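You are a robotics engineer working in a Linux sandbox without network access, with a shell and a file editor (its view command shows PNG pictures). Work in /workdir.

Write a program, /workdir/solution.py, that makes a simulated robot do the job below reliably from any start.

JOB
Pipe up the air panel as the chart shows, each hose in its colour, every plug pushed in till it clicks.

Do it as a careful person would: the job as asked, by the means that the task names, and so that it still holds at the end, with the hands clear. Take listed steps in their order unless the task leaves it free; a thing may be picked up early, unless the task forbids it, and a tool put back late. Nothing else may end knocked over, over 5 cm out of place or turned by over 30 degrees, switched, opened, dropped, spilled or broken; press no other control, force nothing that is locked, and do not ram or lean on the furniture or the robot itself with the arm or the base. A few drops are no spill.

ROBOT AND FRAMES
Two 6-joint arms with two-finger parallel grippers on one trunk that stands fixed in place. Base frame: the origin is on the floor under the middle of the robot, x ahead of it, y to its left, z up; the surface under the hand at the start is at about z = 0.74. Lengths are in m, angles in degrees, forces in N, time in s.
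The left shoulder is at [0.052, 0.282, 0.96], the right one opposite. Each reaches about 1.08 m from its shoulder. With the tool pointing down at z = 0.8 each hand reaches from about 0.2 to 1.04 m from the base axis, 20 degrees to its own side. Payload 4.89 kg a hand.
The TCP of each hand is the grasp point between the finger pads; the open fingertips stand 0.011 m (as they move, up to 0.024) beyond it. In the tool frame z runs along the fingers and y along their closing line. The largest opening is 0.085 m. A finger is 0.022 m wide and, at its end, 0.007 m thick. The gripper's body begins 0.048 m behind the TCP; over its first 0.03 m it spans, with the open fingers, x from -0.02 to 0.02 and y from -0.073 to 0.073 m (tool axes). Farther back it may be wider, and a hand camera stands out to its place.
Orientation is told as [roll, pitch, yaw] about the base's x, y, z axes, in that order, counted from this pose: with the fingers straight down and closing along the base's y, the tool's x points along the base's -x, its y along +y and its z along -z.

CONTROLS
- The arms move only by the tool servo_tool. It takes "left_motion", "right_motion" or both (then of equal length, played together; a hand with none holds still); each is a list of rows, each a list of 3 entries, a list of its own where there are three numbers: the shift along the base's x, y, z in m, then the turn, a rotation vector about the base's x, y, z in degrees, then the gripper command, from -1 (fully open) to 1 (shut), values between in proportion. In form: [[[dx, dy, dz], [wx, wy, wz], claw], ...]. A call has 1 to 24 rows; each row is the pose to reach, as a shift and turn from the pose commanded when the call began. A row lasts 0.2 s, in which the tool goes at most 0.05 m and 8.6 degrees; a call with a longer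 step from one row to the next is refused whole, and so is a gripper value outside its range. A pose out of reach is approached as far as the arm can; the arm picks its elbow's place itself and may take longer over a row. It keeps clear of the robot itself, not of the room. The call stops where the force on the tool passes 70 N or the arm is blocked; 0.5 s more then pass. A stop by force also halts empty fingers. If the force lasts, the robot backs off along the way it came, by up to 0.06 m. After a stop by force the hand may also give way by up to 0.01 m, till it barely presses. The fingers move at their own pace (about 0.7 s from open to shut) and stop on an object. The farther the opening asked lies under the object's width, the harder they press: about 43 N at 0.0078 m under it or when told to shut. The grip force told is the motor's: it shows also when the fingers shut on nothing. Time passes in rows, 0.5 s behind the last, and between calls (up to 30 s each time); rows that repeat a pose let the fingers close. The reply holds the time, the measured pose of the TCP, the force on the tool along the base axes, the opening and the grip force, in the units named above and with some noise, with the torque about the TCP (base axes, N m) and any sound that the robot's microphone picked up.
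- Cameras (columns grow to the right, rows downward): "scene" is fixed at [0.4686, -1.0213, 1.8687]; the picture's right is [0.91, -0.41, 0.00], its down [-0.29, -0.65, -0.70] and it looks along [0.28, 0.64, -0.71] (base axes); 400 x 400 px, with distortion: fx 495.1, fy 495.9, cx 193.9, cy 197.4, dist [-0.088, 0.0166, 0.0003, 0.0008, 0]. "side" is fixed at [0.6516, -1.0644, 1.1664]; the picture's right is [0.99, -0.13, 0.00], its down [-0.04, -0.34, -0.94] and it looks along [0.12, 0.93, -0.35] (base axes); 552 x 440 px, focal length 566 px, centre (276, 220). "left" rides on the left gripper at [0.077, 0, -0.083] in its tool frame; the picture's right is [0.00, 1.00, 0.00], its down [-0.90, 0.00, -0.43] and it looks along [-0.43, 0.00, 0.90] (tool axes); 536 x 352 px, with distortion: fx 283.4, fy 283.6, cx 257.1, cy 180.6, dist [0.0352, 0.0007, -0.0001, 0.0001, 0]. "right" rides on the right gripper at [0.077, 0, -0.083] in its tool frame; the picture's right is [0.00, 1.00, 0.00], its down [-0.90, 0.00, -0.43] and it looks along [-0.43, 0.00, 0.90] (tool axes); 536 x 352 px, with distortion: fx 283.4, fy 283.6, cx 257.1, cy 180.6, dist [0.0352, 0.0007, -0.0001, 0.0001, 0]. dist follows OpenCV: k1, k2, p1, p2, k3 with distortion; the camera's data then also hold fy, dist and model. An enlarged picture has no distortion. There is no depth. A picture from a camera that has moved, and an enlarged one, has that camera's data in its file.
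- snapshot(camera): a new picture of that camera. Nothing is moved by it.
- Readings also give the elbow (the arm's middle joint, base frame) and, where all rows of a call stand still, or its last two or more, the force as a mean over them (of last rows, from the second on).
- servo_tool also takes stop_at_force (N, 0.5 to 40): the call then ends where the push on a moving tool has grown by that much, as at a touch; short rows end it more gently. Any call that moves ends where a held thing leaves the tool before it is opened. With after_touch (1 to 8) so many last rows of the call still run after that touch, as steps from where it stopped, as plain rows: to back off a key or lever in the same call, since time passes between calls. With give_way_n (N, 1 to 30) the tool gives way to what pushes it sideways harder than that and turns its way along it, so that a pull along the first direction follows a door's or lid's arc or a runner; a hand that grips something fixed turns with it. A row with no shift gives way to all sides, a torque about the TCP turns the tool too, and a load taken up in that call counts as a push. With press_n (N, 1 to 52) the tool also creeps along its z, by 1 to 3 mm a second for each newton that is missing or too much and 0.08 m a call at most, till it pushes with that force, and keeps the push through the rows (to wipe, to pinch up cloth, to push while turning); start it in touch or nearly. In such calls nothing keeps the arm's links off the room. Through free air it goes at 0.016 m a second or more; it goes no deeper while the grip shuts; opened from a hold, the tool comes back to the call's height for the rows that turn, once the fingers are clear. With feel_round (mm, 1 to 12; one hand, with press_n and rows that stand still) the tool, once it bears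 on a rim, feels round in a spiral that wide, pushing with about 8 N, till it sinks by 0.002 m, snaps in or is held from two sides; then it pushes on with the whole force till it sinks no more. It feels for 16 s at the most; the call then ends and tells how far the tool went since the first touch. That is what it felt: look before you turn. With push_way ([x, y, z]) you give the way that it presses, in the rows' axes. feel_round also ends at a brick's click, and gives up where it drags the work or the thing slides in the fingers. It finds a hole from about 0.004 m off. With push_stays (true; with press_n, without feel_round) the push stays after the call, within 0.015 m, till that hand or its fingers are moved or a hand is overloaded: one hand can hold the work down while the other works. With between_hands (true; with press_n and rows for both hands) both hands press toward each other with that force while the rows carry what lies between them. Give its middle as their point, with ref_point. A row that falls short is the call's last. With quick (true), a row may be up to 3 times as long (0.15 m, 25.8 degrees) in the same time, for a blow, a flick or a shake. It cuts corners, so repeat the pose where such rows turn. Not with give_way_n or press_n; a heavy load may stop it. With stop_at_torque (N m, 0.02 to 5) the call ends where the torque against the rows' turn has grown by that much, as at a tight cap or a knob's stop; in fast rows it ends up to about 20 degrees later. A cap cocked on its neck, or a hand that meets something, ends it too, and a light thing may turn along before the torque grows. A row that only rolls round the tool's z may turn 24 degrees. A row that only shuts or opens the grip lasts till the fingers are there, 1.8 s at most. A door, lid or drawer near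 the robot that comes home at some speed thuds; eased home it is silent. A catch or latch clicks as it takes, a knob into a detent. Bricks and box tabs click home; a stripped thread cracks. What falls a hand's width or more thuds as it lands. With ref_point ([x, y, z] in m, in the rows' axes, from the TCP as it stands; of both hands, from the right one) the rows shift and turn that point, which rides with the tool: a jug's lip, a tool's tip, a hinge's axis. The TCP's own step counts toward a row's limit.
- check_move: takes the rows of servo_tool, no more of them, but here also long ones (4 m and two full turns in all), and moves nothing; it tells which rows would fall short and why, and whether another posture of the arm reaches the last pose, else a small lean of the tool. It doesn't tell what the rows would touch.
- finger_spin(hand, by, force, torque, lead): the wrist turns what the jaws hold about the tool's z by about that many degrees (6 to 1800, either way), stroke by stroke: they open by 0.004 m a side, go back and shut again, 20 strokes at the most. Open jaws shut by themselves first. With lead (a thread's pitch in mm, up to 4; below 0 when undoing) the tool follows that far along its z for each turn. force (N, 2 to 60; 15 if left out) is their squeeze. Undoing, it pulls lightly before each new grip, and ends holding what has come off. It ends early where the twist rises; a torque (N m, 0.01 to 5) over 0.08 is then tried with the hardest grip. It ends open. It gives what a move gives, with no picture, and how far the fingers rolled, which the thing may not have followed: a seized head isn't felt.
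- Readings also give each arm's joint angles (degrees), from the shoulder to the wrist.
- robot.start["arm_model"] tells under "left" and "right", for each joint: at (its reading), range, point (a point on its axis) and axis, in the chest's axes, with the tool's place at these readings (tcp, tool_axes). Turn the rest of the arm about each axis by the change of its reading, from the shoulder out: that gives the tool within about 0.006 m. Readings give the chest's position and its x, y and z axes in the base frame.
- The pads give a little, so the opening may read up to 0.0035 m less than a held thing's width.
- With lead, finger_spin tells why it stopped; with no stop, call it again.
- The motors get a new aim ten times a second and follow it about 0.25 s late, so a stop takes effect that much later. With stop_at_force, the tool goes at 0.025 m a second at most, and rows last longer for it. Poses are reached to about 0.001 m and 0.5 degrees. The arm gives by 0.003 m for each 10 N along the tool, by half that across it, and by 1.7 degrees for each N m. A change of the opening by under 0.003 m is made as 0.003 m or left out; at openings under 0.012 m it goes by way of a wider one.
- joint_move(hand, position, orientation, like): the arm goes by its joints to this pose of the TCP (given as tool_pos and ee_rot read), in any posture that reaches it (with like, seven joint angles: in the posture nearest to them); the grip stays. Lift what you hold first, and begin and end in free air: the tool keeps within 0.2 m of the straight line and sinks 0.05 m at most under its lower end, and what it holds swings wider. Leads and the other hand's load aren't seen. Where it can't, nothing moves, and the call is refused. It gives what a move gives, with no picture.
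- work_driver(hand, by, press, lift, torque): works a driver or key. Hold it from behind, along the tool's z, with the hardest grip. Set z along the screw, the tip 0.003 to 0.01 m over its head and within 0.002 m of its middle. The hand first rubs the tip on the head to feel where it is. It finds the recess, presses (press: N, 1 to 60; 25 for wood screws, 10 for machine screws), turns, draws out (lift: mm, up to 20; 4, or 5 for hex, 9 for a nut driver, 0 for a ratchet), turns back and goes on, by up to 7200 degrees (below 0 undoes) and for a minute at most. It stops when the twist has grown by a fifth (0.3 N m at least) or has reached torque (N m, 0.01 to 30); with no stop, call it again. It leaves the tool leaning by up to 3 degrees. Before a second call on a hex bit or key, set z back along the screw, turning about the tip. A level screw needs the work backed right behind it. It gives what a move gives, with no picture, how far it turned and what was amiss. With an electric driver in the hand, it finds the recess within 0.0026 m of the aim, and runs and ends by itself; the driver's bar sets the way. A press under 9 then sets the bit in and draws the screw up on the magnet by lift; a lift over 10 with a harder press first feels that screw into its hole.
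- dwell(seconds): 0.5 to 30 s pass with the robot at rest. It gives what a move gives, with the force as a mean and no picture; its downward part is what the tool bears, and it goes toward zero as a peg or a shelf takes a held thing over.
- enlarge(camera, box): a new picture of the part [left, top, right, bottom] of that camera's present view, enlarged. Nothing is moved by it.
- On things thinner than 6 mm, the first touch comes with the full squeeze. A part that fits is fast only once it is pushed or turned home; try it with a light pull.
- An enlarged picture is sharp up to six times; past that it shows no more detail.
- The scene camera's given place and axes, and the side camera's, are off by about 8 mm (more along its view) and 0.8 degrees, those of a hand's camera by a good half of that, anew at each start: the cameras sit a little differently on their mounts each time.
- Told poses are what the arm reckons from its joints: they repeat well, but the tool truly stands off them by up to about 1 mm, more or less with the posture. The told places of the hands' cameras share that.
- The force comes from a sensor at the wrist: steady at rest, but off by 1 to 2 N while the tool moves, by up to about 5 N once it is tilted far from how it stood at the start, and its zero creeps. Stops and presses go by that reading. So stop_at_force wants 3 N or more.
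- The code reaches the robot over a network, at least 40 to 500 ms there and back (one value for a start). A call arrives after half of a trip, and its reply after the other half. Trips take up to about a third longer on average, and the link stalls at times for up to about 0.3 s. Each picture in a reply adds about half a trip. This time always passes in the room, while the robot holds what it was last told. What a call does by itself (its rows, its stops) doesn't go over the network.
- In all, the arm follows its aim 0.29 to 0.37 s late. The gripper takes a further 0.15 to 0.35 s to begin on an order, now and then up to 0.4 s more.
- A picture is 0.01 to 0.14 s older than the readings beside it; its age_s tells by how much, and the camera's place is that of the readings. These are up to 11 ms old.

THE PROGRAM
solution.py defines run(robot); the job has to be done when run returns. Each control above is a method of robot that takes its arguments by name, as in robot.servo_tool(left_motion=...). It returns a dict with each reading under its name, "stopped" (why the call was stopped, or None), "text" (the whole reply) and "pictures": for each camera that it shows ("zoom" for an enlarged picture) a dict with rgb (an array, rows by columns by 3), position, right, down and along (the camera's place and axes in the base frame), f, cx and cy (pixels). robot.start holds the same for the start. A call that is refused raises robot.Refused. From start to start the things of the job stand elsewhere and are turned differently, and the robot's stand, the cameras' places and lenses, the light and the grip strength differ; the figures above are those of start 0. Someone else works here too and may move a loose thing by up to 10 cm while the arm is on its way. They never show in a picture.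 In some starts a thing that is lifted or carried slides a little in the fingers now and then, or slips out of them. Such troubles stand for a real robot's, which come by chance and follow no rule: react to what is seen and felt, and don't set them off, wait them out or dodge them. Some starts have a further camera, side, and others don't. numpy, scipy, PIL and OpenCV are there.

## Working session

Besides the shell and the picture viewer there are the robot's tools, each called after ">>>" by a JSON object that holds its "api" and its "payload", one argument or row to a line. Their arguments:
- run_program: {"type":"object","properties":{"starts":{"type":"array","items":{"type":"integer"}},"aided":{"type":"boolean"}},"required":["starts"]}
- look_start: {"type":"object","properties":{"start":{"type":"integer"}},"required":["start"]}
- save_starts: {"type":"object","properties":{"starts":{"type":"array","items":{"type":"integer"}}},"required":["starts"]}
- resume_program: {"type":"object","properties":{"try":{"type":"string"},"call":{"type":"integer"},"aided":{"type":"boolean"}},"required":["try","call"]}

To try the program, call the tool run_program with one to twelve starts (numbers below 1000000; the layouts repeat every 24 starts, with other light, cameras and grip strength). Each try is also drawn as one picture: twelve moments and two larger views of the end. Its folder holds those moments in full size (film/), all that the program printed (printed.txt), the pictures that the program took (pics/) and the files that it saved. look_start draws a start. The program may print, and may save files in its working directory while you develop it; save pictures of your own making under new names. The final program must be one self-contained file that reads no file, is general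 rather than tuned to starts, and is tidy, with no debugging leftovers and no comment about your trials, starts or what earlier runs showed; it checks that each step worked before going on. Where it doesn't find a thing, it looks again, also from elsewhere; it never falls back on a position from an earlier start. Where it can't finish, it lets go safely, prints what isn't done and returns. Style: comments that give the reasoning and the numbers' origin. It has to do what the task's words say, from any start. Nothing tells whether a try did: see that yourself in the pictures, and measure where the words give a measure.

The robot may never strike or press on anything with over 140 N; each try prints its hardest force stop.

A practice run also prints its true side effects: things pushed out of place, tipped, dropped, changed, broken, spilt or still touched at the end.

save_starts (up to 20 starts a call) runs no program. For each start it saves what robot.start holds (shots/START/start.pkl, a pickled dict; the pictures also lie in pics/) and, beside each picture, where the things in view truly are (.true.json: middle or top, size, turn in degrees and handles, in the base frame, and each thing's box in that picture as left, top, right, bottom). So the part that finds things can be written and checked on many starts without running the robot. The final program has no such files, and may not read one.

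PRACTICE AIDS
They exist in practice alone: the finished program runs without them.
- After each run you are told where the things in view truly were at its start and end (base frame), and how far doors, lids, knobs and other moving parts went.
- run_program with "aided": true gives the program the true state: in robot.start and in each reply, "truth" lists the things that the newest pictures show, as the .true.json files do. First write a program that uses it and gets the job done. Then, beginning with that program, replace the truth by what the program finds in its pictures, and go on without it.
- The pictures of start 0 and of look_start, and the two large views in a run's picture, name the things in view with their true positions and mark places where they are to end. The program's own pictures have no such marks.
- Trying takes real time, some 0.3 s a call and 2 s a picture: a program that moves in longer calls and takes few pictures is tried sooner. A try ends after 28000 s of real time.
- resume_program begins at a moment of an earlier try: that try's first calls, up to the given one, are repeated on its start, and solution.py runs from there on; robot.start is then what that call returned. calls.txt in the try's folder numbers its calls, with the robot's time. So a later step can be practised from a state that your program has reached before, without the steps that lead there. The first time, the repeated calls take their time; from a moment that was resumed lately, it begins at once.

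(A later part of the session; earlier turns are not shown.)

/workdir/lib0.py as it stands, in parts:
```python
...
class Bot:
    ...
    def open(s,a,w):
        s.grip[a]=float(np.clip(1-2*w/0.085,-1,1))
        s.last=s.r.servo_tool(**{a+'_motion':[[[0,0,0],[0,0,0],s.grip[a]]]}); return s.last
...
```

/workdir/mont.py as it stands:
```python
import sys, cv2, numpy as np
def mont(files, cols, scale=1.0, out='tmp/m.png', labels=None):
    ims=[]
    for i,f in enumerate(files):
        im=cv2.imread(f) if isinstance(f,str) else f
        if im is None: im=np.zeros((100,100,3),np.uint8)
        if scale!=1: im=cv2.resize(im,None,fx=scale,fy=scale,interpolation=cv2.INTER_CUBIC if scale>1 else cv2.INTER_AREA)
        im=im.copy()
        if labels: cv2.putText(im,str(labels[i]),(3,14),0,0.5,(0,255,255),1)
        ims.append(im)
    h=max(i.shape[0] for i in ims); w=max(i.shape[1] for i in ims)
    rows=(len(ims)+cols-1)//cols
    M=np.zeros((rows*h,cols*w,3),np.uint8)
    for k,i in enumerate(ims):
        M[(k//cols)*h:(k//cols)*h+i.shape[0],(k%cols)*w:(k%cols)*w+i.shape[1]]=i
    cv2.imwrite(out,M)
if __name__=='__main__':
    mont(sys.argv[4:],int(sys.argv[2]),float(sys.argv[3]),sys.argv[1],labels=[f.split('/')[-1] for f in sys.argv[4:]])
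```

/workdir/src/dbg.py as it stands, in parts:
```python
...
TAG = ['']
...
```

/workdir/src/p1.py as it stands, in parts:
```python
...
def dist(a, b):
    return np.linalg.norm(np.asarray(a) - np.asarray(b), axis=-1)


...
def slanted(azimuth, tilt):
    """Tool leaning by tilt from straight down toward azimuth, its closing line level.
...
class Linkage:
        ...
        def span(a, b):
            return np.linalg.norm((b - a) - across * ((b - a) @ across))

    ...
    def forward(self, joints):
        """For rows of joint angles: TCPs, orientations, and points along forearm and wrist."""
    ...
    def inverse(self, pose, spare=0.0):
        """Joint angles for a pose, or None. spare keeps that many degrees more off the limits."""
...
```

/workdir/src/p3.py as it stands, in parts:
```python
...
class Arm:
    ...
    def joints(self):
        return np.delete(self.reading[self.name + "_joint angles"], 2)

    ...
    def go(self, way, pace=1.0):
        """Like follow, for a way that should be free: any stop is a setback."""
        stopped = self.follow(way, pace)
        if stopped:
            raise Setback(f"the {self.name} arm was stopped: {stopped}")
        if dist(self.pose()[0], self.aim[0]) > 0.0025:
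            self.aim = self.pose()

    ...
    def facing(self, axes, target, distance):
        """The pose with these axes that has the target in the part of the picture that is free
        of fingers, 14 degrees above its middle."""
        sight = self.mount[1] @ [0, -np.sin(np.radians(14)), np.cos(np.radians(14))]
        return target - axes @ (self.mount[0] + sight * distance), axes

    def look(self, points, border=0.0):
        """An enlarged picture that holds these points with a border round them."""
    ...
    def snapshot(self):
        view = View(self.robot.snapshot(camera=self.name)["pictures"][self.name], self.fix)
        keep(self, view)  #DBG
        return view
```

```bash
cd /workdir; ls; ls src runs; cat src/p1.py
```

```text
e.py
lib0.py
mont.py
pics
runs
shots
solution.py
src
start0
t1.py
t2.py
t3.py
tmp
truth.py
runs:
003_start0
004_start0
005_start0
006_start0
007_start0
008_start0
009_start0

src:
dbg.py
e.py
p1.py
p3.py
"""Pipe up the air panel as its chart shows.

Each arm serves the half of the panel on its own side. A plug is taken from the bench with the
hand slanted along it, so that a quarter turn stands it stem down with the hose clear of the
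palm. While the first plug of a hose goes to its port, the other end is trailed out beside the
panel, where it can be taken in the same way. Everything is found with the hand cameras, which
are first calibrated on the panel's own ports.

Lengths are in m, angles in degrees, forces in N, all in the base frame unless said otherwise.
"""
import itertools

import cv2
import numpy as np
from scipy.optimize import least_squares
from scipy.spatial.transform import Rotation
import pickle  #DBG

# ---------------------------------------------------------------------------------------------
# The parts, as measured from enlarged pictures
# ---------------------------------------------------------------------------------------------

BENCH_Z = 0.74      # given with the job; only a first guess, the ports give the true height
PORT_H = 0.054      # top of a port's blue ring over the bench
RING_R = 0.0085
PLATE_H = 0.006

# Panel frame: origin on the bench midway between the two AIR ports, u away from the robot,
# v to its left. Side +1 is the pusher half (left), -1 the gate half (right).
PORTS = {(side, name): (u, side * v) for side in (1, -1) for name, u, v in (
    ("AIR", 0, 0.023), ("P", 0, 0.107), ("A", 0, 0.150), ("B", 0, 0.193),
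    ("OUT", 0.105, 0.085), ("IN", 0.105, 0.220 if side > 0 else 0.180))}
PLATE = (-0.055, 0.155, -0.31, 0.31)
# What stands on the plate, as boxes: u from, u to, v from, v to, height over the bench.
FIXTURES = [
    PLATE + (PLATE_H,),
    (-0.020, 0.020, -0.042, 0.042, 0.036),      # AIR block
    (0.020, 0.100, -0.022, 0.022, 0.046),       # regulator
    (0.052, 0.088, -0.018, 0.018, 0.058),       # its gauge
    (0.100, 0.141, -0.008, 0.008, 0.032),       # its inlet
    (-0.015, 0.015, 0.090, 0.258, 0.042),       # valves with their coils and buttons
    (-0.015, 0.015, -0.258, -0.090, 0.042),
    (0.090, 0.120, 0.072, 0.262, 0.036),        # cylinders with their rods
    (0.090, 0.120, -0.222, -0.072, 0.036),
    (0.079, 0.131, 0.260, 0.272, 0.040),        # yellow plates on the rods
    (0.079, 0.131, -0.232, -0.220, 0.040),
]

# A plug is a hexagonal body with a steel stem in front and a ferrule for the hose behind.
# Its "centre" is the body's, its "axis" points to the stem's tip.
BODY_HALF = 0.012
BODY_R = 0.0075     # to a corner
BODY_FLAT = 0.0065  # to a flat
TIP = 0.024         # centre to the stem's tip
TAIL = 0.022        # centre to where the hose leaves the ferrule
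HOSE_LEN = 0.285
HOSE_R = 0.002

# Hue ranges of the three plastics. The ports' rings are a paler blue within the same range.
HUES = {"blue": (198, 248), "green": (118, 172), "orange": (8, 38)}

UP = np.array([0.0, 0.0, 1.0])


class Setback(Exception):
    """A step did not work out; the state has to be looked at again before going on."""


# ---------------------------------------------------------------------------------------------
# Geometry
# ---------------------------------------------------------------------------------------------

def unit(v):
    v = np.asarray(v, float)
    return v / np.maximum(np.linalg.norm(v, axis=-1, keepdims=True), 1e-12)


def dist(a, b):
    return np.linalg.norm(np.asarray(a) - np.asarray(b), axis=-1)


def turn(axis, angle):
    return Rotation.from_rotvec(unit(axis) * np.radians(angle)).as_matrix()


def turn_between(start, end):
    """Rotation vector, in degrees, that takes orientation start to end."""
    return Rotation.from_matrix(end @ start.T).as_rotvec(degrees=True)


def angle_between(a, b):
    return np.degrees(np.arccos(np.clip(unit(a) @ unit(b), -1, 1)))


def level(azimuth):
    """The level unit vector at this angle from the base's x."""
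    return np.array([np.cos(np.radians(azimuth)), np.sin(np.radians(azimuth)), 0.0])


def azimuth_of(v):
    return np.degrees(np.arctan2(v[1], v[0]))


def frame(z, x):
    """Orientation with this z axis and its x axis as near to x as can be."""
    z = unit(z)
    x = unit(x - z * (x @ z))
    return np.stack([x, np.cross(z, x), z], 1)


def slanted(azimuth, tilt):
    """Tool leaning by tilt from straight down toward azimuth, its closing line level.

    With a positive tilt the camera hangs under the hand, with a negative one it rides on top.
    """
    c, s = np.cos(np.radians(tilt)), np.sin(np.radians(tilt))
    return frame(level(azimuth) * s - UP * c, -level(azimuth) * c - UP * s)


def blend(start, end, t):
    """The pose at fraction t of the straight way between two poses (position, orientation)."""
    part = Rotation.from_rotvec(turn_between(start[1], end[1]) * t, degrees=True).as_matrix()
    return start[0] + (end[0] - start[0]) * t, part @ start[1]


class Linkage:
    """Kinematics of one arm, sized from the robot's own arm model.

    The left arm mirrors the right one, so both are worked out as a right arm. The wrist is kept
    in the posture that it starts in, which is the one that reaches farthest.
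    """

    def __init__(self, start, name):
        model = start["arm_model"][name]
        used = [0, 1, 3, 4, 5, 6]   # the model's third joint is a dummy
        self.mirror = np.diag([1.0, -1.0 if name == "left" else 1.0, 1.0])
        point = np.array(model["point"])[used] @ self.mirror
        across = np.array(model["axis"][1]) @ self.mirror
        across *= np.sign(across[1])

        def span(a, b):
            return np.linalg.norm((b - a) - across * ((b - a) @ across))

        self.base = point[0] + np.array(start["chest position"]) @ self.mirror
        self.upper, self.fore = span(point[0], point[2]), span(point[2], point[3])
        self.offset = (point[4] - point[0]) @ across
        self.knuckle = span(point[4], point[5])
        self.hand = dist(point[5], np.array(model["tcp"]) @ self.mirror) + self.knuckle
        self.low, self.high = np.array(model["range"])[used].T
        self.foot = self.base @ self.mirror

    def forward(self, joints):
        """For rows of joint angles: TCPs, orientations, and points along forearm and wrist."""
        q = np.radians(np.atleast_2d(joints)).T[:, :, None]
        out = np.cos(q[0]) * [1, 0, 0] + np.sin(q[0]) * [0, 1, 0]
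        side = np.cross(UP, out)
        elbow = self.base + self.upper * (np.sin(q[1]) * out + np.cos(q[1]) * UP)
        wrist = elbow + self.fore * (np.sin(q[1] + q[2]) * out + np.cos(q[1] + q[2]) * UP)
        dip = q[1] + q[2] - q[3]
        link = np.cos(dip) * out - np.sin(dip) * UP
        z = side * np.cos(q[4]) - (np.sin(dip) * out + np.cos(dip) * UP) * np.sin(q[4])
        x = -link * np.cos(q[5]) - np.cross(z, link) * np.sin(q[5])
        bend = wrist + self.offset * side
        tcp = bend + self.knuckle * link + self.hand * z
        limb = [elbow + (wrist - elbow) * t for t in (0.4, 0.6, 0.8)]
        limb += [wrist - 0.02 * side, (wrist + bend) / 2, bend - 0.02 * link, bend + 0.04 * link]
        axes = np.stack([x, np.cross(z, x), z], 2)
        return tcp @ self.mirror, self.mirror @ axes @ self.mirror, np.stack(limb, 1) @ self.mirror

    def inverse(self, pose, spare=0.0):
        """Joint angles for a pose, or None. spare keeps that many degrees more off the limits."""
        p, axes = self.mirror @ pose[0], self.mirror @ pose[1] @ self.mirror
        x, z = axes[:, 0], axes[:, 2]
        w = p - self.hand * z - self.base
        radius = np.hypot(w[0], w[1])
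        if radius < 2 * self.offset:
            return None
        swing = np.arctan2(w[1], w[0]) - np.arcsin(self.offset / radius)
        out = np.array([np.cos(swing), np.sin(swing), 0.0])
        side = np.array([-out[1], out[0], 0.0])
        if abs(z @ side) > 0.95:    # near where two wrist axes line up and the joints race
            return None
        dip = np.arctan2(-z @ out, -z[2])
        link = np.cos(dip) * out - np.sin(dip) * UP
        w = w - self.knuckle * link
        ahead, high = w @ out, w[2]
        cos = (ahead**2 + high**2 - self.upper**2 - self.fore**2) / (2 * self.upper * self.fore)
        if abs(cos) > 1:
            return None
        elbow = np.arccos(cos)
        lift = np.arctan2(ahead, high) - np.arctan2(self.fore * np.sin(elbow),
                                                    self.upper + self.fore * cos)
        q = np.degrees([swing, lift, elbow, lift + elbow - dip, np.arccos(z @ side),
                        np.arctan2(-x @ np.cross(z, link), -x @ link)])
        # A nearly straight elbow leaves no reach for corrections, so it gets the widest berth.
        margin = np.array([2, 2, 6, 2, 2, 2]) + spare * np.array([1, 1, 2, 1, 1, 1])
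        return q if np.all(q > self.low + margin) and np.all(q < self.high - 2 - spare) else None


class View:
    """A picture with its camera. fix is the mount's error: shift and turn in camera axes."""

    def __init__(self, picture, fix=None):
        self.picture = picture
        self.rgb = np.asarray(picture["rgb"])
        self.position = np.array(picture["position"], float)
        self.axes = np.stack([picture[k] for k in ("right", "down", "along")], 1).astype(float)
        if fix is not None:
            self.position = self.position + self.axes @ fix[:3]
            self.axes = self.axes @ Rotation.from_rotvec(fix[3:]).as_matrix()
        self.focal = np.array([picture["f"], picture.get("fy", picture["f"])], float)
        # The camera's data count from the picture's corner, array indices from a pixel's middle.
        self.centre = np.array([picture["cx"], picture["cy"]], float) - 0.5
        self.lens = np.array(picture.get("dist", np.zeros(5)), float)
        self.size = np.array(self.rgb.shape[1::-1])
        self.tints = {}

    def distort(self, xy):
        k1, k2, p1, p2, k3 = self.lens
        x, y = xy[..., 0], xy[..., 1]
        r = np.minimum(x * x + y * y, 2.0)  # the lens model only holds within the picture
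        gain = 1 + r * (k1 + r * (k2 + r * k3))
        return np.stack([x * gain + 2 * p1 * x * y + p2 * (r + 2 * x * x),
                         y * gain + p1 * (r + 2 * y * y) + 2 * p2 * x * y], -1)

    def project(self, points):
        local = (np.asarray(points) - self.position) @ self.axes
        xy = local[..., :2] / np.maximum(local[..., 2:], 1e-3)
        return self.centre + self.focal * self.distort(xy)

    def ray(self, pixels):
        seen = (np.asarray(pixels, float) - self.centre) / self.focal
        xy = seen
        for _ in range(8):
            xy = xy + seen - self.distort(xy)
        return unit(xy @ self.axes[:, :2].T + self.axes[:, 2])

    def at_height(self, pixels, z):
        """Where the pixels' rays meet the level z; far away for rays that do not point down."""
        ray = self.ray(pixels)
        return self.position + ray * ((z - self.position[2]) / np.minimum(ray[..., 2:], -0.02))

    def scale(self, points):
        """Pixels per metre at these points."""
        return self.focal[0] / np.maximum((np.asarray(points) - self.position) @ self.axes[:, 2], 1e-3)

    def shows(self, points, border=2):
        pixels = self.project(points)
        return np.all((pixels > border) & (pixels < self.size - 1 - border), axis=-1)

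    def tint(self, colour):
        """Per pixel, how strongly it has this colour: 0 for grey or another hue, about 0.7 for
        the plastic, in sun or shade alike."""
        if colour not in self.tints:
            rgb = cv2.GaussianBlur(self.rgb.astype(np.float32), (0, 0), 0.7)
            hue = cv2.cvtColor(rgb, cv2.COLOR_RGB2HSV)[..., 0]
            top = rgb.max(2)
            low, high = HUES[colour]
            gate = np.clip(np.minimum(hue - low, high - hue) / 6 + 0.5, 0, 1)
            self.tints[colour] = gate * (top - rgb.min(2)) / (top + 18)  # 18 mutes dark grain
        return self.tints[colour]

    def mask(self, colour):
        # Grey things under a colour cast stay below 0.25, plastic in glare above 0.4.
        return (self.tint(colour) > 0.34).astype(np.uint8)
```

```bash
cd /workdir; cat src/p3.py src/dbg.py src/e.py; cat t3.py; cat truth.py
```

```text
# ---------------------------------------------------------------------------------------------
# One arm: its moves, its fingers and its camera
# ---------------------------------------------------------------------------------------------

class Arm:
    ROW_SHIFT, ROW_TURN = 0.048, 8.2    # just under what one row may do
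    FULL_OPENING = 0.085

    def __init__(self, robot, name):
        self.robot, self.name = robot, name
        self.side = 1 if name == "left" else -1
        self.linkage = Linkage(robot.start, name)
        self.reading = robot.start
        self.aim = self.pose()
        self.opening = self.FULL_OPENING
        self.fix = np.zeros(6)
        self.lens = robot.start["pictures"][name]
        told, (p, axes) = View(self.lens), self.pose()
        self.mount = axes.T @ (told.position - p), axes.T @ told.axes

    def pose(self):
        rolled = Rotation.from_euler("xyz", self.reading[self.name + "_ee_rot"], degrees=True)
        return np.array(self.reading[self.name + "_tool_pos"]), rolled.as_matrix() @ slanted(0, 0)

    def joints(self):
        return np.delete(self.reading[self.name + "_joint angles"], 2)

    def width(self):
        return self.reading[self.name + "_width"]

    def force(self):
        return np.array(self.reading.get(self.name + "_mean force", self.reading[self.name + "_force"]))

    def heard(self):
        return str(self.reading.get("heard", ""))

    def servo(self, poses, **options):
        """One call of servo_tool through these poses; tells why it stopped, or None."""
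        claw = float(np.clip(1 - 2 * self.opening / self.FULL_OPENING, -1, 1))
        rows = [[(p - self.aim[0]).tolist(), turn_between(self.aim[1], axes).tolist(), claw]
                for p, axes in poses]
        self.reading = self.robot.servo_tool(**{self.name + "_motion": rows}, **options)
        stopped = self.reading["stopped"]
        # Rows count from the pose last commanded, which a stop sets back to where the tool is.
        self.aim = self.pose() if stopped else poses[-1]
        log(self, len(rows), options)  #DBG
        return stopped

    def follow(self, way, pace=1.0, **options):
        """Go through the poses of a way, cut into rows; tells why it stopped, or None."""
        def length(a, b):
            return max(dist(a[0], b[0]) / self.ROW_SHIFT,
                       np.linalg.norm(turn_between(a[1], b[1])) / self.ROW_TURN) / pace

        way = [self.aim] + list(way)
        marks = np.cumsum([0] + [length(a, b) + 1e-6 for a, b in zip(way, way[1:])])
        poses = []
        for at in np.linspace(0, marks[-1], int(marks[-1]) + 2)[1:]:
            k = min(np.searchsorted(marks, at), len(way) - 1)
            poses.append(blend(way[k - 1], way[k], (at - marks[k - 1]) / (marks[k] - marks[k - 1])))
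        for part in np.array_split(np.arange(len(poses)), (len(poses) + 23) // 24):
            stopped = self.servo([poses[k] for k in part], **options)
            if stopped:
                return stopped
        return None

    def go(self, way, pace=1.0):
        """Like follow, for a way that should be free: any stop is a setback."""
        stopped = self.follow(way, pace)
        if stopped:
            raise Setback(f"the {self.name} arm was stopped: {stopped}")
        if dist(self.pose()[0], self.aim[0]) > 0.0025:
            self.aim = self.pose()

    def grip(self, opening):
        self.opening = opening
        self.servo([self.aim])

    def camera(self, pose=None):
        """A view without a new picture: where the camera is, or would be at this pose."""
        p, axes = pose or self.pose()
        right, down, along = (axes @ self.mount[1]).T
        told = dict(self.lens, position=p + axes @ self.mount[0], right=right, down=down, along=along)
        return View(told, self.fix)

    def facing(self, axes, target, distance):
        """The pose with these axes that has the target in the part of the picture that is free
        of fingers, 14 degrees above its middle."""
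        sight = self.mount[1] @ [0, -np.sin(np.radians(14)), np.cos(np.radians(14))]
        return target - axes @ (self.mount[0] + sight * distance), axes

    def look(self, points, border=0.0):
        """An enlarged picture that holds these points with a border round them."""
        camera = self.camera()
        points = np.atleast_2d(points)
        pixels, pad = camera.project(points), border * camera.scale(points)[:, None]
        low, high = (pixels - pad).min(0), (pixels + pad).max(0)
        low, high = np.clip(low, 0, camera.size), np.clip(high, 0, camera.size)
        # The box gets the picture's shape; past six times an enlargement shows no more.
        half = camera.size * np.clip(np.max((high - low) / camera.size), 1 / 6, 1) / 2
        middle = np.clip((low + high) / 2, half, camera.size - half)
        box = np.concatenate([middle - half, middle + half]).round().astype(int).tolist()
        view = View(self.robot.enlarge(camera=self.name, box=box)["pictures"]["zoom"], self.fix)
        keep(self, view)  #DBG
        return view

    def snapshot(self):
        view = View(self.robot.snapshot(camera=self.name)["pictures"][self.name], self.fix)
        keep(self, view)  #DBG
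        return view


_N = [0]
TAG = ['']
def log(arm, n, options):
    r = arm.reading
    print(f"   [{r['time']:.1f}] {arm.name[0]} n={n} {options or ''} p={r[arm.name+'_tool_pos']} q={np.round(arm.joints()).astype(int).tolist()} F={arm.force().round(1).tolist()} w={arm.width()} {r.get('heard','')} {(r['stopped'] or '')[:90]}")
def keep(arm, view):
    _N[0] += 1
    view.n = _N[0]
    pickle.dump(dict(picture=view.picture, fix=arm.fix, pose=arm.pose(), arm=arm.name, tag=TAG[0], width=arm.width(), mount=arm.mount, time=arm.reading['time']), open(f"k{_N[0]:03d}.pkl", "wb"))
    print(f"   pic k{_N[0]:03d} {TAG[0]}")


def run(robot):
    arms=[Arm(robot,'right'),Arm(robot,'left')]
    def jm(a,pose):
        q0=a.joints(); q1=a.linkage.inverse(pose); assert q1 is not None,pose
        P,R,_=a.linkage.forward(q0+(q1-q0)*np.linspace(0,1,30)[1:-1,None]); a.go(list(zip(P,R))+[pose])
    arms[1].go([(np.array([.45,.55,1.1]),slanted(0,0))])
    for a in arms:
        s=a.side
        jm(a,a.facing(slanted(0,0),np.array([.74,-.1+s*.08,.78]),.42)); TAG[0]='over'; a.snapshot()
        if s<0:
            T=np.array([1.12,-.1,.85]); jm(a,a.facing(slanted(0,35),T,.5)); TAG[0]='chart'; a.look(T+[[0,-.33,0],[0,.33,0]]); a.snapshot()
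        T=np.array([.72,-.1+s*.11,.79]); TAG[0]='cal'
        for az,t,d in [(0,30,.27),(-s*80,25,.3),(-s*90,-35,.32),(s*90,-30,.32)][:4 if s<0 else 3]:
            jm(a,a.facing(slanted(az,t),T,d)); a.look(T,.12)
        T=np.array([.92,-.1+s*.24,.74]); jm(a,a.facing(slanted(0,12),T,.42)); TAG[0]='hose'; a.snapshot(); a.look(T+[0,.15,0],.13); a.look(T-[0,.15,0],.13)
        if s<0: jm(a,(np.array([.45,s*.55,1.1]),slanted(0,0)))
from solution import *
class Fake:
    Refused=Exception
    def __init__(s,n): s.start=pickle.load(open(f'shots/{n}/start.pkl','rb'))
for n in range(0,24,3):
    r=Fake(n)
    for nm in ('right','left'):
        a=Arm(r,nm); L=a.linkage
        if n<4: print(L.base,L.upper,L.fore,L.offset,L.knuckle,L.hand,a.joints(),L.inverse(a.pose()).round(1),(L.forward(a.joints())[0]-a.pose()[0]).round(4))
        print(n,nm,a.mount[0].round(4),a.mount[1][:,2].round(3),a.lens['cx'],a.lens['cy'],a.lens['dist'][0])
        if n==0:
            s=a.side
            print([L.inverse(a.facing(slanted(az,t),np.array([.72,-.1+s*.11,.79]),d)) for az,t,d in [(0,30,.27),(-s*80,25,.3),(-s*90,-35,.32),(s*90,-30,.32)]],L.inverse(a.facing(slanted(0,12),np.array([.92,-.1+s*.24,.74]),.42)),L.inverse(a.facing(slanted(0,35),np.array([1.12,-.1,.85]),.5)),L.inverse(a.facing(slanted(0,0),np.array([.74,-.1+s*.08,.78]),.42)))
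import json,glob,numpy as np
def hoses(s):
    th=[]
    for f in sorted(glob.glob(f'/workdir/shots/{s}/pics/*.true.json')):
        T=json.load(open(f))['things']
        for t in T:
            if not any(u['name']==t['name'] and u['centre']==t['centre'] for u in th): th.append(t)
    H=[]
    for t in th:
        if 'hose' in t['name']:
            c=np.array(t['corners']); e=[c[c[:,1].argmax()],c[c[:,1].argmin()]]; col=t['name'].split()[0]; pl=[]
            for k in (0,1):
                cand=[np.array(p['centre']) for p in th if p['name']==col+' plug' and abs(np.linalg.norm(np.array(p['centre'])-e[k])-.026)<.004]
                d=(e[k]-e[1-k])/np.linalg.norm(e[k]-e[1-k]); cand.sort(key=lambda q:np.linalg.norm(q-e[k]-d*.026))
                if cand: d=cand[0]-e[k]; d[2]=0; d/=np.linalg.norm(d)
                pl.append((e[k]+d*.020,d))
            H.append((col,pl,np.array(t['centre']),t['top_z']))
    return H
```

```bash
cd /workdir; python3 - <<'E'
import re
s=open('src/p1.py').read()
s=s.replace('''        self.knuckle = span(point[4], point[5])
        self.hand = dist(point[5], np.array(model["tcp"]) @ self.mirror) + self.knuckle
''','''        self.knuckle = abs((point[5] - point[4]) @ axis[4])
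        self.hand = abs((np.array(model["tcp"]) @ self.mirror - point[4]) @ axis[5])
''')
s=s.replace('''        across = np.array(model["axis"][1]) @ self.mirror
        across *= np.sign(across[1])
''','''        axis = np.array(model["axis"])[used] @ self.mirror
        across = axis[1] * np.sign(axis[1, 1])
''')
open('src/p1.py','w').write(s)
E
cd src; cat p1.py p3.py dbg.py e.py > ../solution.py; cd ..; python3 t3.py
```

```text
[ 0.0601 -0.4199  0.9598] 0.424952554883154 0.3919604698880257 0.13403575999999998 0.10004051999999998 0.24205997999999998 [1.000e-01 1.470e+01 9.080e+01 1.054e+02 9.000e+01 2.000e-01] [1.000e-01 1.460e+01 9.080e+01 1.054e+02 9.000e+01 1.000e-01] [[-0.0001 -0.0003 -0.0008]]
0 right [ 0.0773  0.0006 -0.0825] [-0.43   0.001  0.903] 257.1 180.6 0.0352
[array([  8.89979047,  14.6283891 , 115.27627699, 159.60506777,
        94.4364544 ,   7.72292256]), array([ -8.9299035 ,  21.26079064,  90.95829361, 112.71803682,
        65.00465956, -88.81930899]), array([ 27.32968707,  50.34473361,  44.12916098,  76.65273871,
       120.63409521, -57.75258244]), array([-15.05481502,  25.07308651,  85.36894225, 101.91335279,
        61.12902115,  72.74596861])] [ -4.32682254  34.16327284  60.93199908 107.06205832  89.10122095
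  -4.23261852] [ 15.05102288  36.75427584  51.34556397 122.16588206  98.56584035
  12.42234595] [ 8.71177436 29.70749498 57.03771897 86.74521395 90.          8.71177436]
[ 0.0601 -0.4201  0.9598] 0.4249942111453276 0.39204298149637123 0.13405332999999997 0.10000495 0.24205307000000004 [  3.3  18.8  86.9 105.6  90.    3.2] [  3.3  18.8  86.9 105.6  90.    3.3] [[ 0.     -0.0004 -0.0002]]
0 left [ 0.0764  0.0007 -0.0834] [-0.431  0.     0.902] 257.1 180.6 0.0352
[array([ 28.87827871,  26.83951439,  96.67077786, 150.32941903,
       103.97362579,  25.53116705]), array([  9.10729472,  27.29847268,  84.47874731, 120.45587782,
        66.46338374, -69.08133454]), None, array([  2.52371735,  28.45549031,  82.97356012, 112.88533453,
        60.03207951,  92.91351006])] [ 11.140907    42.00269435  47.98686319 101.76979443  92.30237562
  10.90334931] None [23.67775004 47.85589559 26.57955861 74.43545421 90.         23.67775004]
[ 0.06   -0.42    0.9601] 0.42504146014962974 0.3920640366554968 0.13396509999999998 0.09997093999999998 0.24206177999999998 [  4.6   4.7 103.5 108.2  90.    4.6] [  4.6   4.7 103.5 108.2  90.    4.6] [[-0.0001 -0.0001  0.0003]]
3 right [ 0.0772 -0.0007 -0.0825] [-0.43  -0.     0.903] 257.1 180.6 0.0352
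[ 0.06   -0.42    0.9601] 0.42501922662451214 0.39200983334386197 0.13397203 0.10000690999999994 0.24205014000000002 [  4.2  -5.2 101.6  96.5  90.1   4.2] [  4.2  -5.1 101.6  96.4  90.1   4.2] [[0.0002 0.0002 0.0004]]
3 left [ 0.0775 -0.0003 -0.0832] [-0.43  -0.     0.903] 257.1 180.6 0.0352
6 right [ 0.0761  0.0002 -0.0825] [-0.429  0.002  0.903] 257.1 180.6 0.0352
6 left [ 0.0735 -0.0004 -0.0788] [-0.43   0.     0.903] 257.1 180.6 0.0352
9 right [ 0.0765  0.0006 -0.0822] [-0.431  0.001  0.903] 257.1 180.6 0.0352
9 left [ 0.0759  0.0002 -0.0832] [-0.431 -0.     0.902] 257.1 180.6 0.0352
12 right [ 0.0774  0.0006 -0.0824] [-0.431  0.001  0.902] 257.1 180.6 0.0352
12 left [ 0.0761  0.0006 -0.0832] [-0.43   0.001  0.903] 257.1 180.6 0.0352
15 right [ 0.0774  0.0005 -0.0822] [-0.432 -0.001  0.902] 257.1 180.6 0.0352
15 left [ 0.0772  0.0016 -0.0831] [-0.432 -0.     0.902] 257.1 180.6 0.0352
18 right [ 0.0763  0.0006 -0.0823] [-0.43  -0.     0.903] 257.1 180.6 0.0352
18 left [ 0.0759 -0.0004 -0.083 ] [-0.432  0.     0.902] 257.1 180.6 0.0352
21 right [ 0.0767  0.0006 -0.0828] [-0.43   0.     0.903] 257.1 180.6 0.0352
21 left [ 0.0762  0.0003 -0.0831] [-0.43  -0.002  0.903] 257.1 180.6 0.0352
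```

```bash
cd /workdir; python3 mont.py tmp/m.png 2 1.4 shots/0/pics/000_left.png shots/0/pics/000_right.png shots/0/pics/000_scene.png shots/0/pics/000_side.png 2>&1 | tail -1; ls shots/0/pics; python3 -c "
import json
T=json.load(open('shots/0/pics/000_scene.true.json'))
print(T.keys())
for t in T['things']: print({k:v for k,v in t.items() if k not in ('corners','box')})
"
```

```text
000_left.json
000_left.png
000_left.true.json
000_right.json
000_right.png
000_right.true.json
000_scene.json
000_scene.png
000_scene.true.json
000_side.json
000_side.png
000_side.true.json
dict_keys(['time_s', 'things'])
{'name': 'blue air hose', 'centre': [0.857, 0.149, 0.743], 'top_z': 0.746}
{'name': 'blue plug', 'centre': [0.852, -0.018, 0.746], 'size': [0.013, 0.015, 0.036], 'yaw': -173.0, 'tilt': 90, 'foot_top_z': [0.74, 0.753]}
{'name': 'blue plug', 'centre': [0.862, 0.317, 0.746], 'size': [0.013, 0.015, 0.036], 'yaw': -173.0, 'tilt': 90, 'foot_top_z': [0.74, 0.753]}
{'name': 'green air hose', 'centre': [0.886, 0.074, 0.743], 'top_z': 0.746}
{'name': 'green plug', 'centre': [0.864, -0.092, 0.746], 'size': [0.013, 0.015, 0.036], 'yaw': 180.0, 'tilt': 90, 'foot_top_z': [0.74, 0.753]}
{'name': 'green plug', 'centre': [0.908, 0.241, 0.746], 'size': [0.013, 0.015, 0.036], 'yaw': 179.0, 'tilt': 90, 'foot_top_z': [0.74, 0.753]}
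{'name': 'orange air hose', 'centre': [0.961, 0.16, 0.743], 'top_z': 0.746}
{'name': 'orange plug', 'centre': [0.925, -0.005, 0.746], 'size': [0.013, 0.015, 0.036], 'yaw': 178.0, 'tilt': 90, 'foot_top_z': [0.74, 0.753]}
{'name': 'orange plug', 'centre': [0.996, 0.324, 0.746], 'size': [0.013, 0.015, 0.036], 'yaw': 177.0, 'tilt': 90, 'foot_top_z': [0.74, 0.753]}
{'name': 'blue air hose', 'centre': [0.904, -0.317, 0.744], 'top_z': 0.746}
{'name': 'blue plug', 'centre': [0.902, -0.149, 0.746], 'size': [0.013, 0.015, 0.036], 'yaw': -155.0, 'tilt': 90, 'foot_top_z': [0.74, 0.753]}
{'name': 'blue plug', 'centre': [0.907, -0.485, 0.746], 'size': [0.013, 0.015, 0.036], 'yaw': 176.0, 'tilt': 90, 'foot_top_z': [0.74, 0.753]}
{'name': 'green air hose', 'centre': [0.95, -0.377, 0.743], 'top_z': 0.746}
{'name': 'green plug', 'centre': [0.954, -0.209, 0.746], 'size': [0.013, 0.015, 0.036], 'yaw': 179.0, 'tilt': 90, 'foot_top_z': [0.74, 0.753]}
{'name': 'green plug', 'centre': [0.947, -0.545, 0.746], 'size': [0.013, 0.015, 0.036], 'yaw': 179.0, 'tilt': 90, 'foot_top_z': [0.74, 0.753]}
{'name': 'orange air hose', 'centre': [0.905, -0.29, 0.743], 'top_z': 0.746}
```

View /workdir/tmp/m.png

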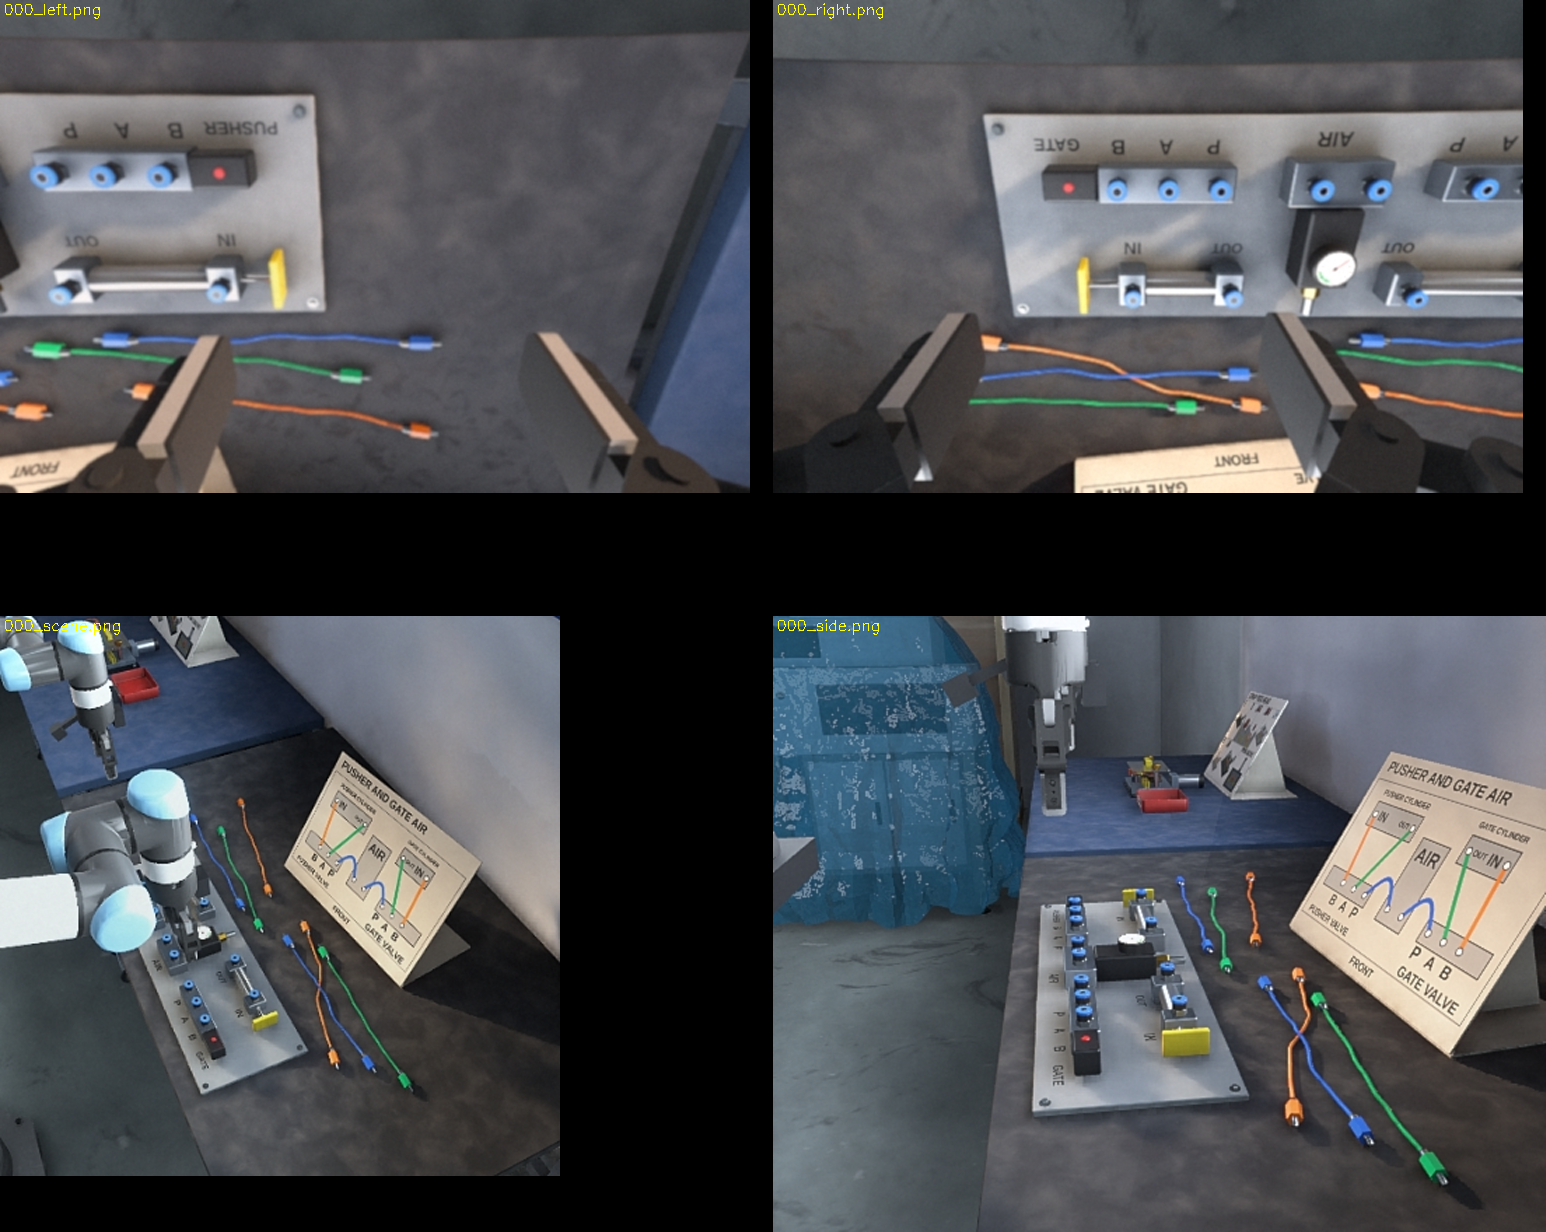

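```bash
cd /workdir; cat > src/e.py <<'E'


def run(robot):
    arms=[Arm(robot,'right'),Arm(robot,'left')]
    def jm(a,pose):
        q0=a.joints(); q1=a.linkage.inverse(pose)
        if q1 is None: print('unreachable'); return False
        P,R,_=a.linkage.forward(q0+(q1-q0)*np.linspace(0,1,30)[1:-1,None]); a.go(list(zip(P,R))+[pose]); return True
    arms[1].go([(np.array([.45,.55,1.1]),slanted(0,0))])
    for a in arms:
        s=a.side
        jm(a,a.facing(slanted(0,0),np.array([.72,-.1+s*.1,.78]),.42)); TAG[0]='over'; a.snapshot()
        if s<0:
            T=np.array([1.14,-.1,.85]); jm(a,a.facing(slanted(0,35),T,.55)); TAG[0]='chart'; a.look(T+[[0,-.33,0],[0,.33,0]]); a.snapshot()
        T=np.array([.72,-.1+s*.11,.79]); TAG[0]='cal'
        for az,t,d in [(0,30,.27),(-s*80,25,.3),(s*90,-30,.32)]:
            if jm(a,a.facing(slanted(az,t),T,d)): a.look(T,.12)
        T=np.array([.92,-.1+s*.24,.74]); jm(a,a.facing(slanted(0,12),T,.42)); TAG[0]='hose'; a.snapshot(); a.look(T+[0,.15,0],.13); a.look(T-[0,.15,0],.13)
        if s<0: jm(a,(np.array([.45,s*.55,1.1]),slanted(0,0)))
    print('\n'*30)
E
cd src; cat p1.py p3.py dbg.py e.py > ../solution.py
```

```text
(no output)
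```

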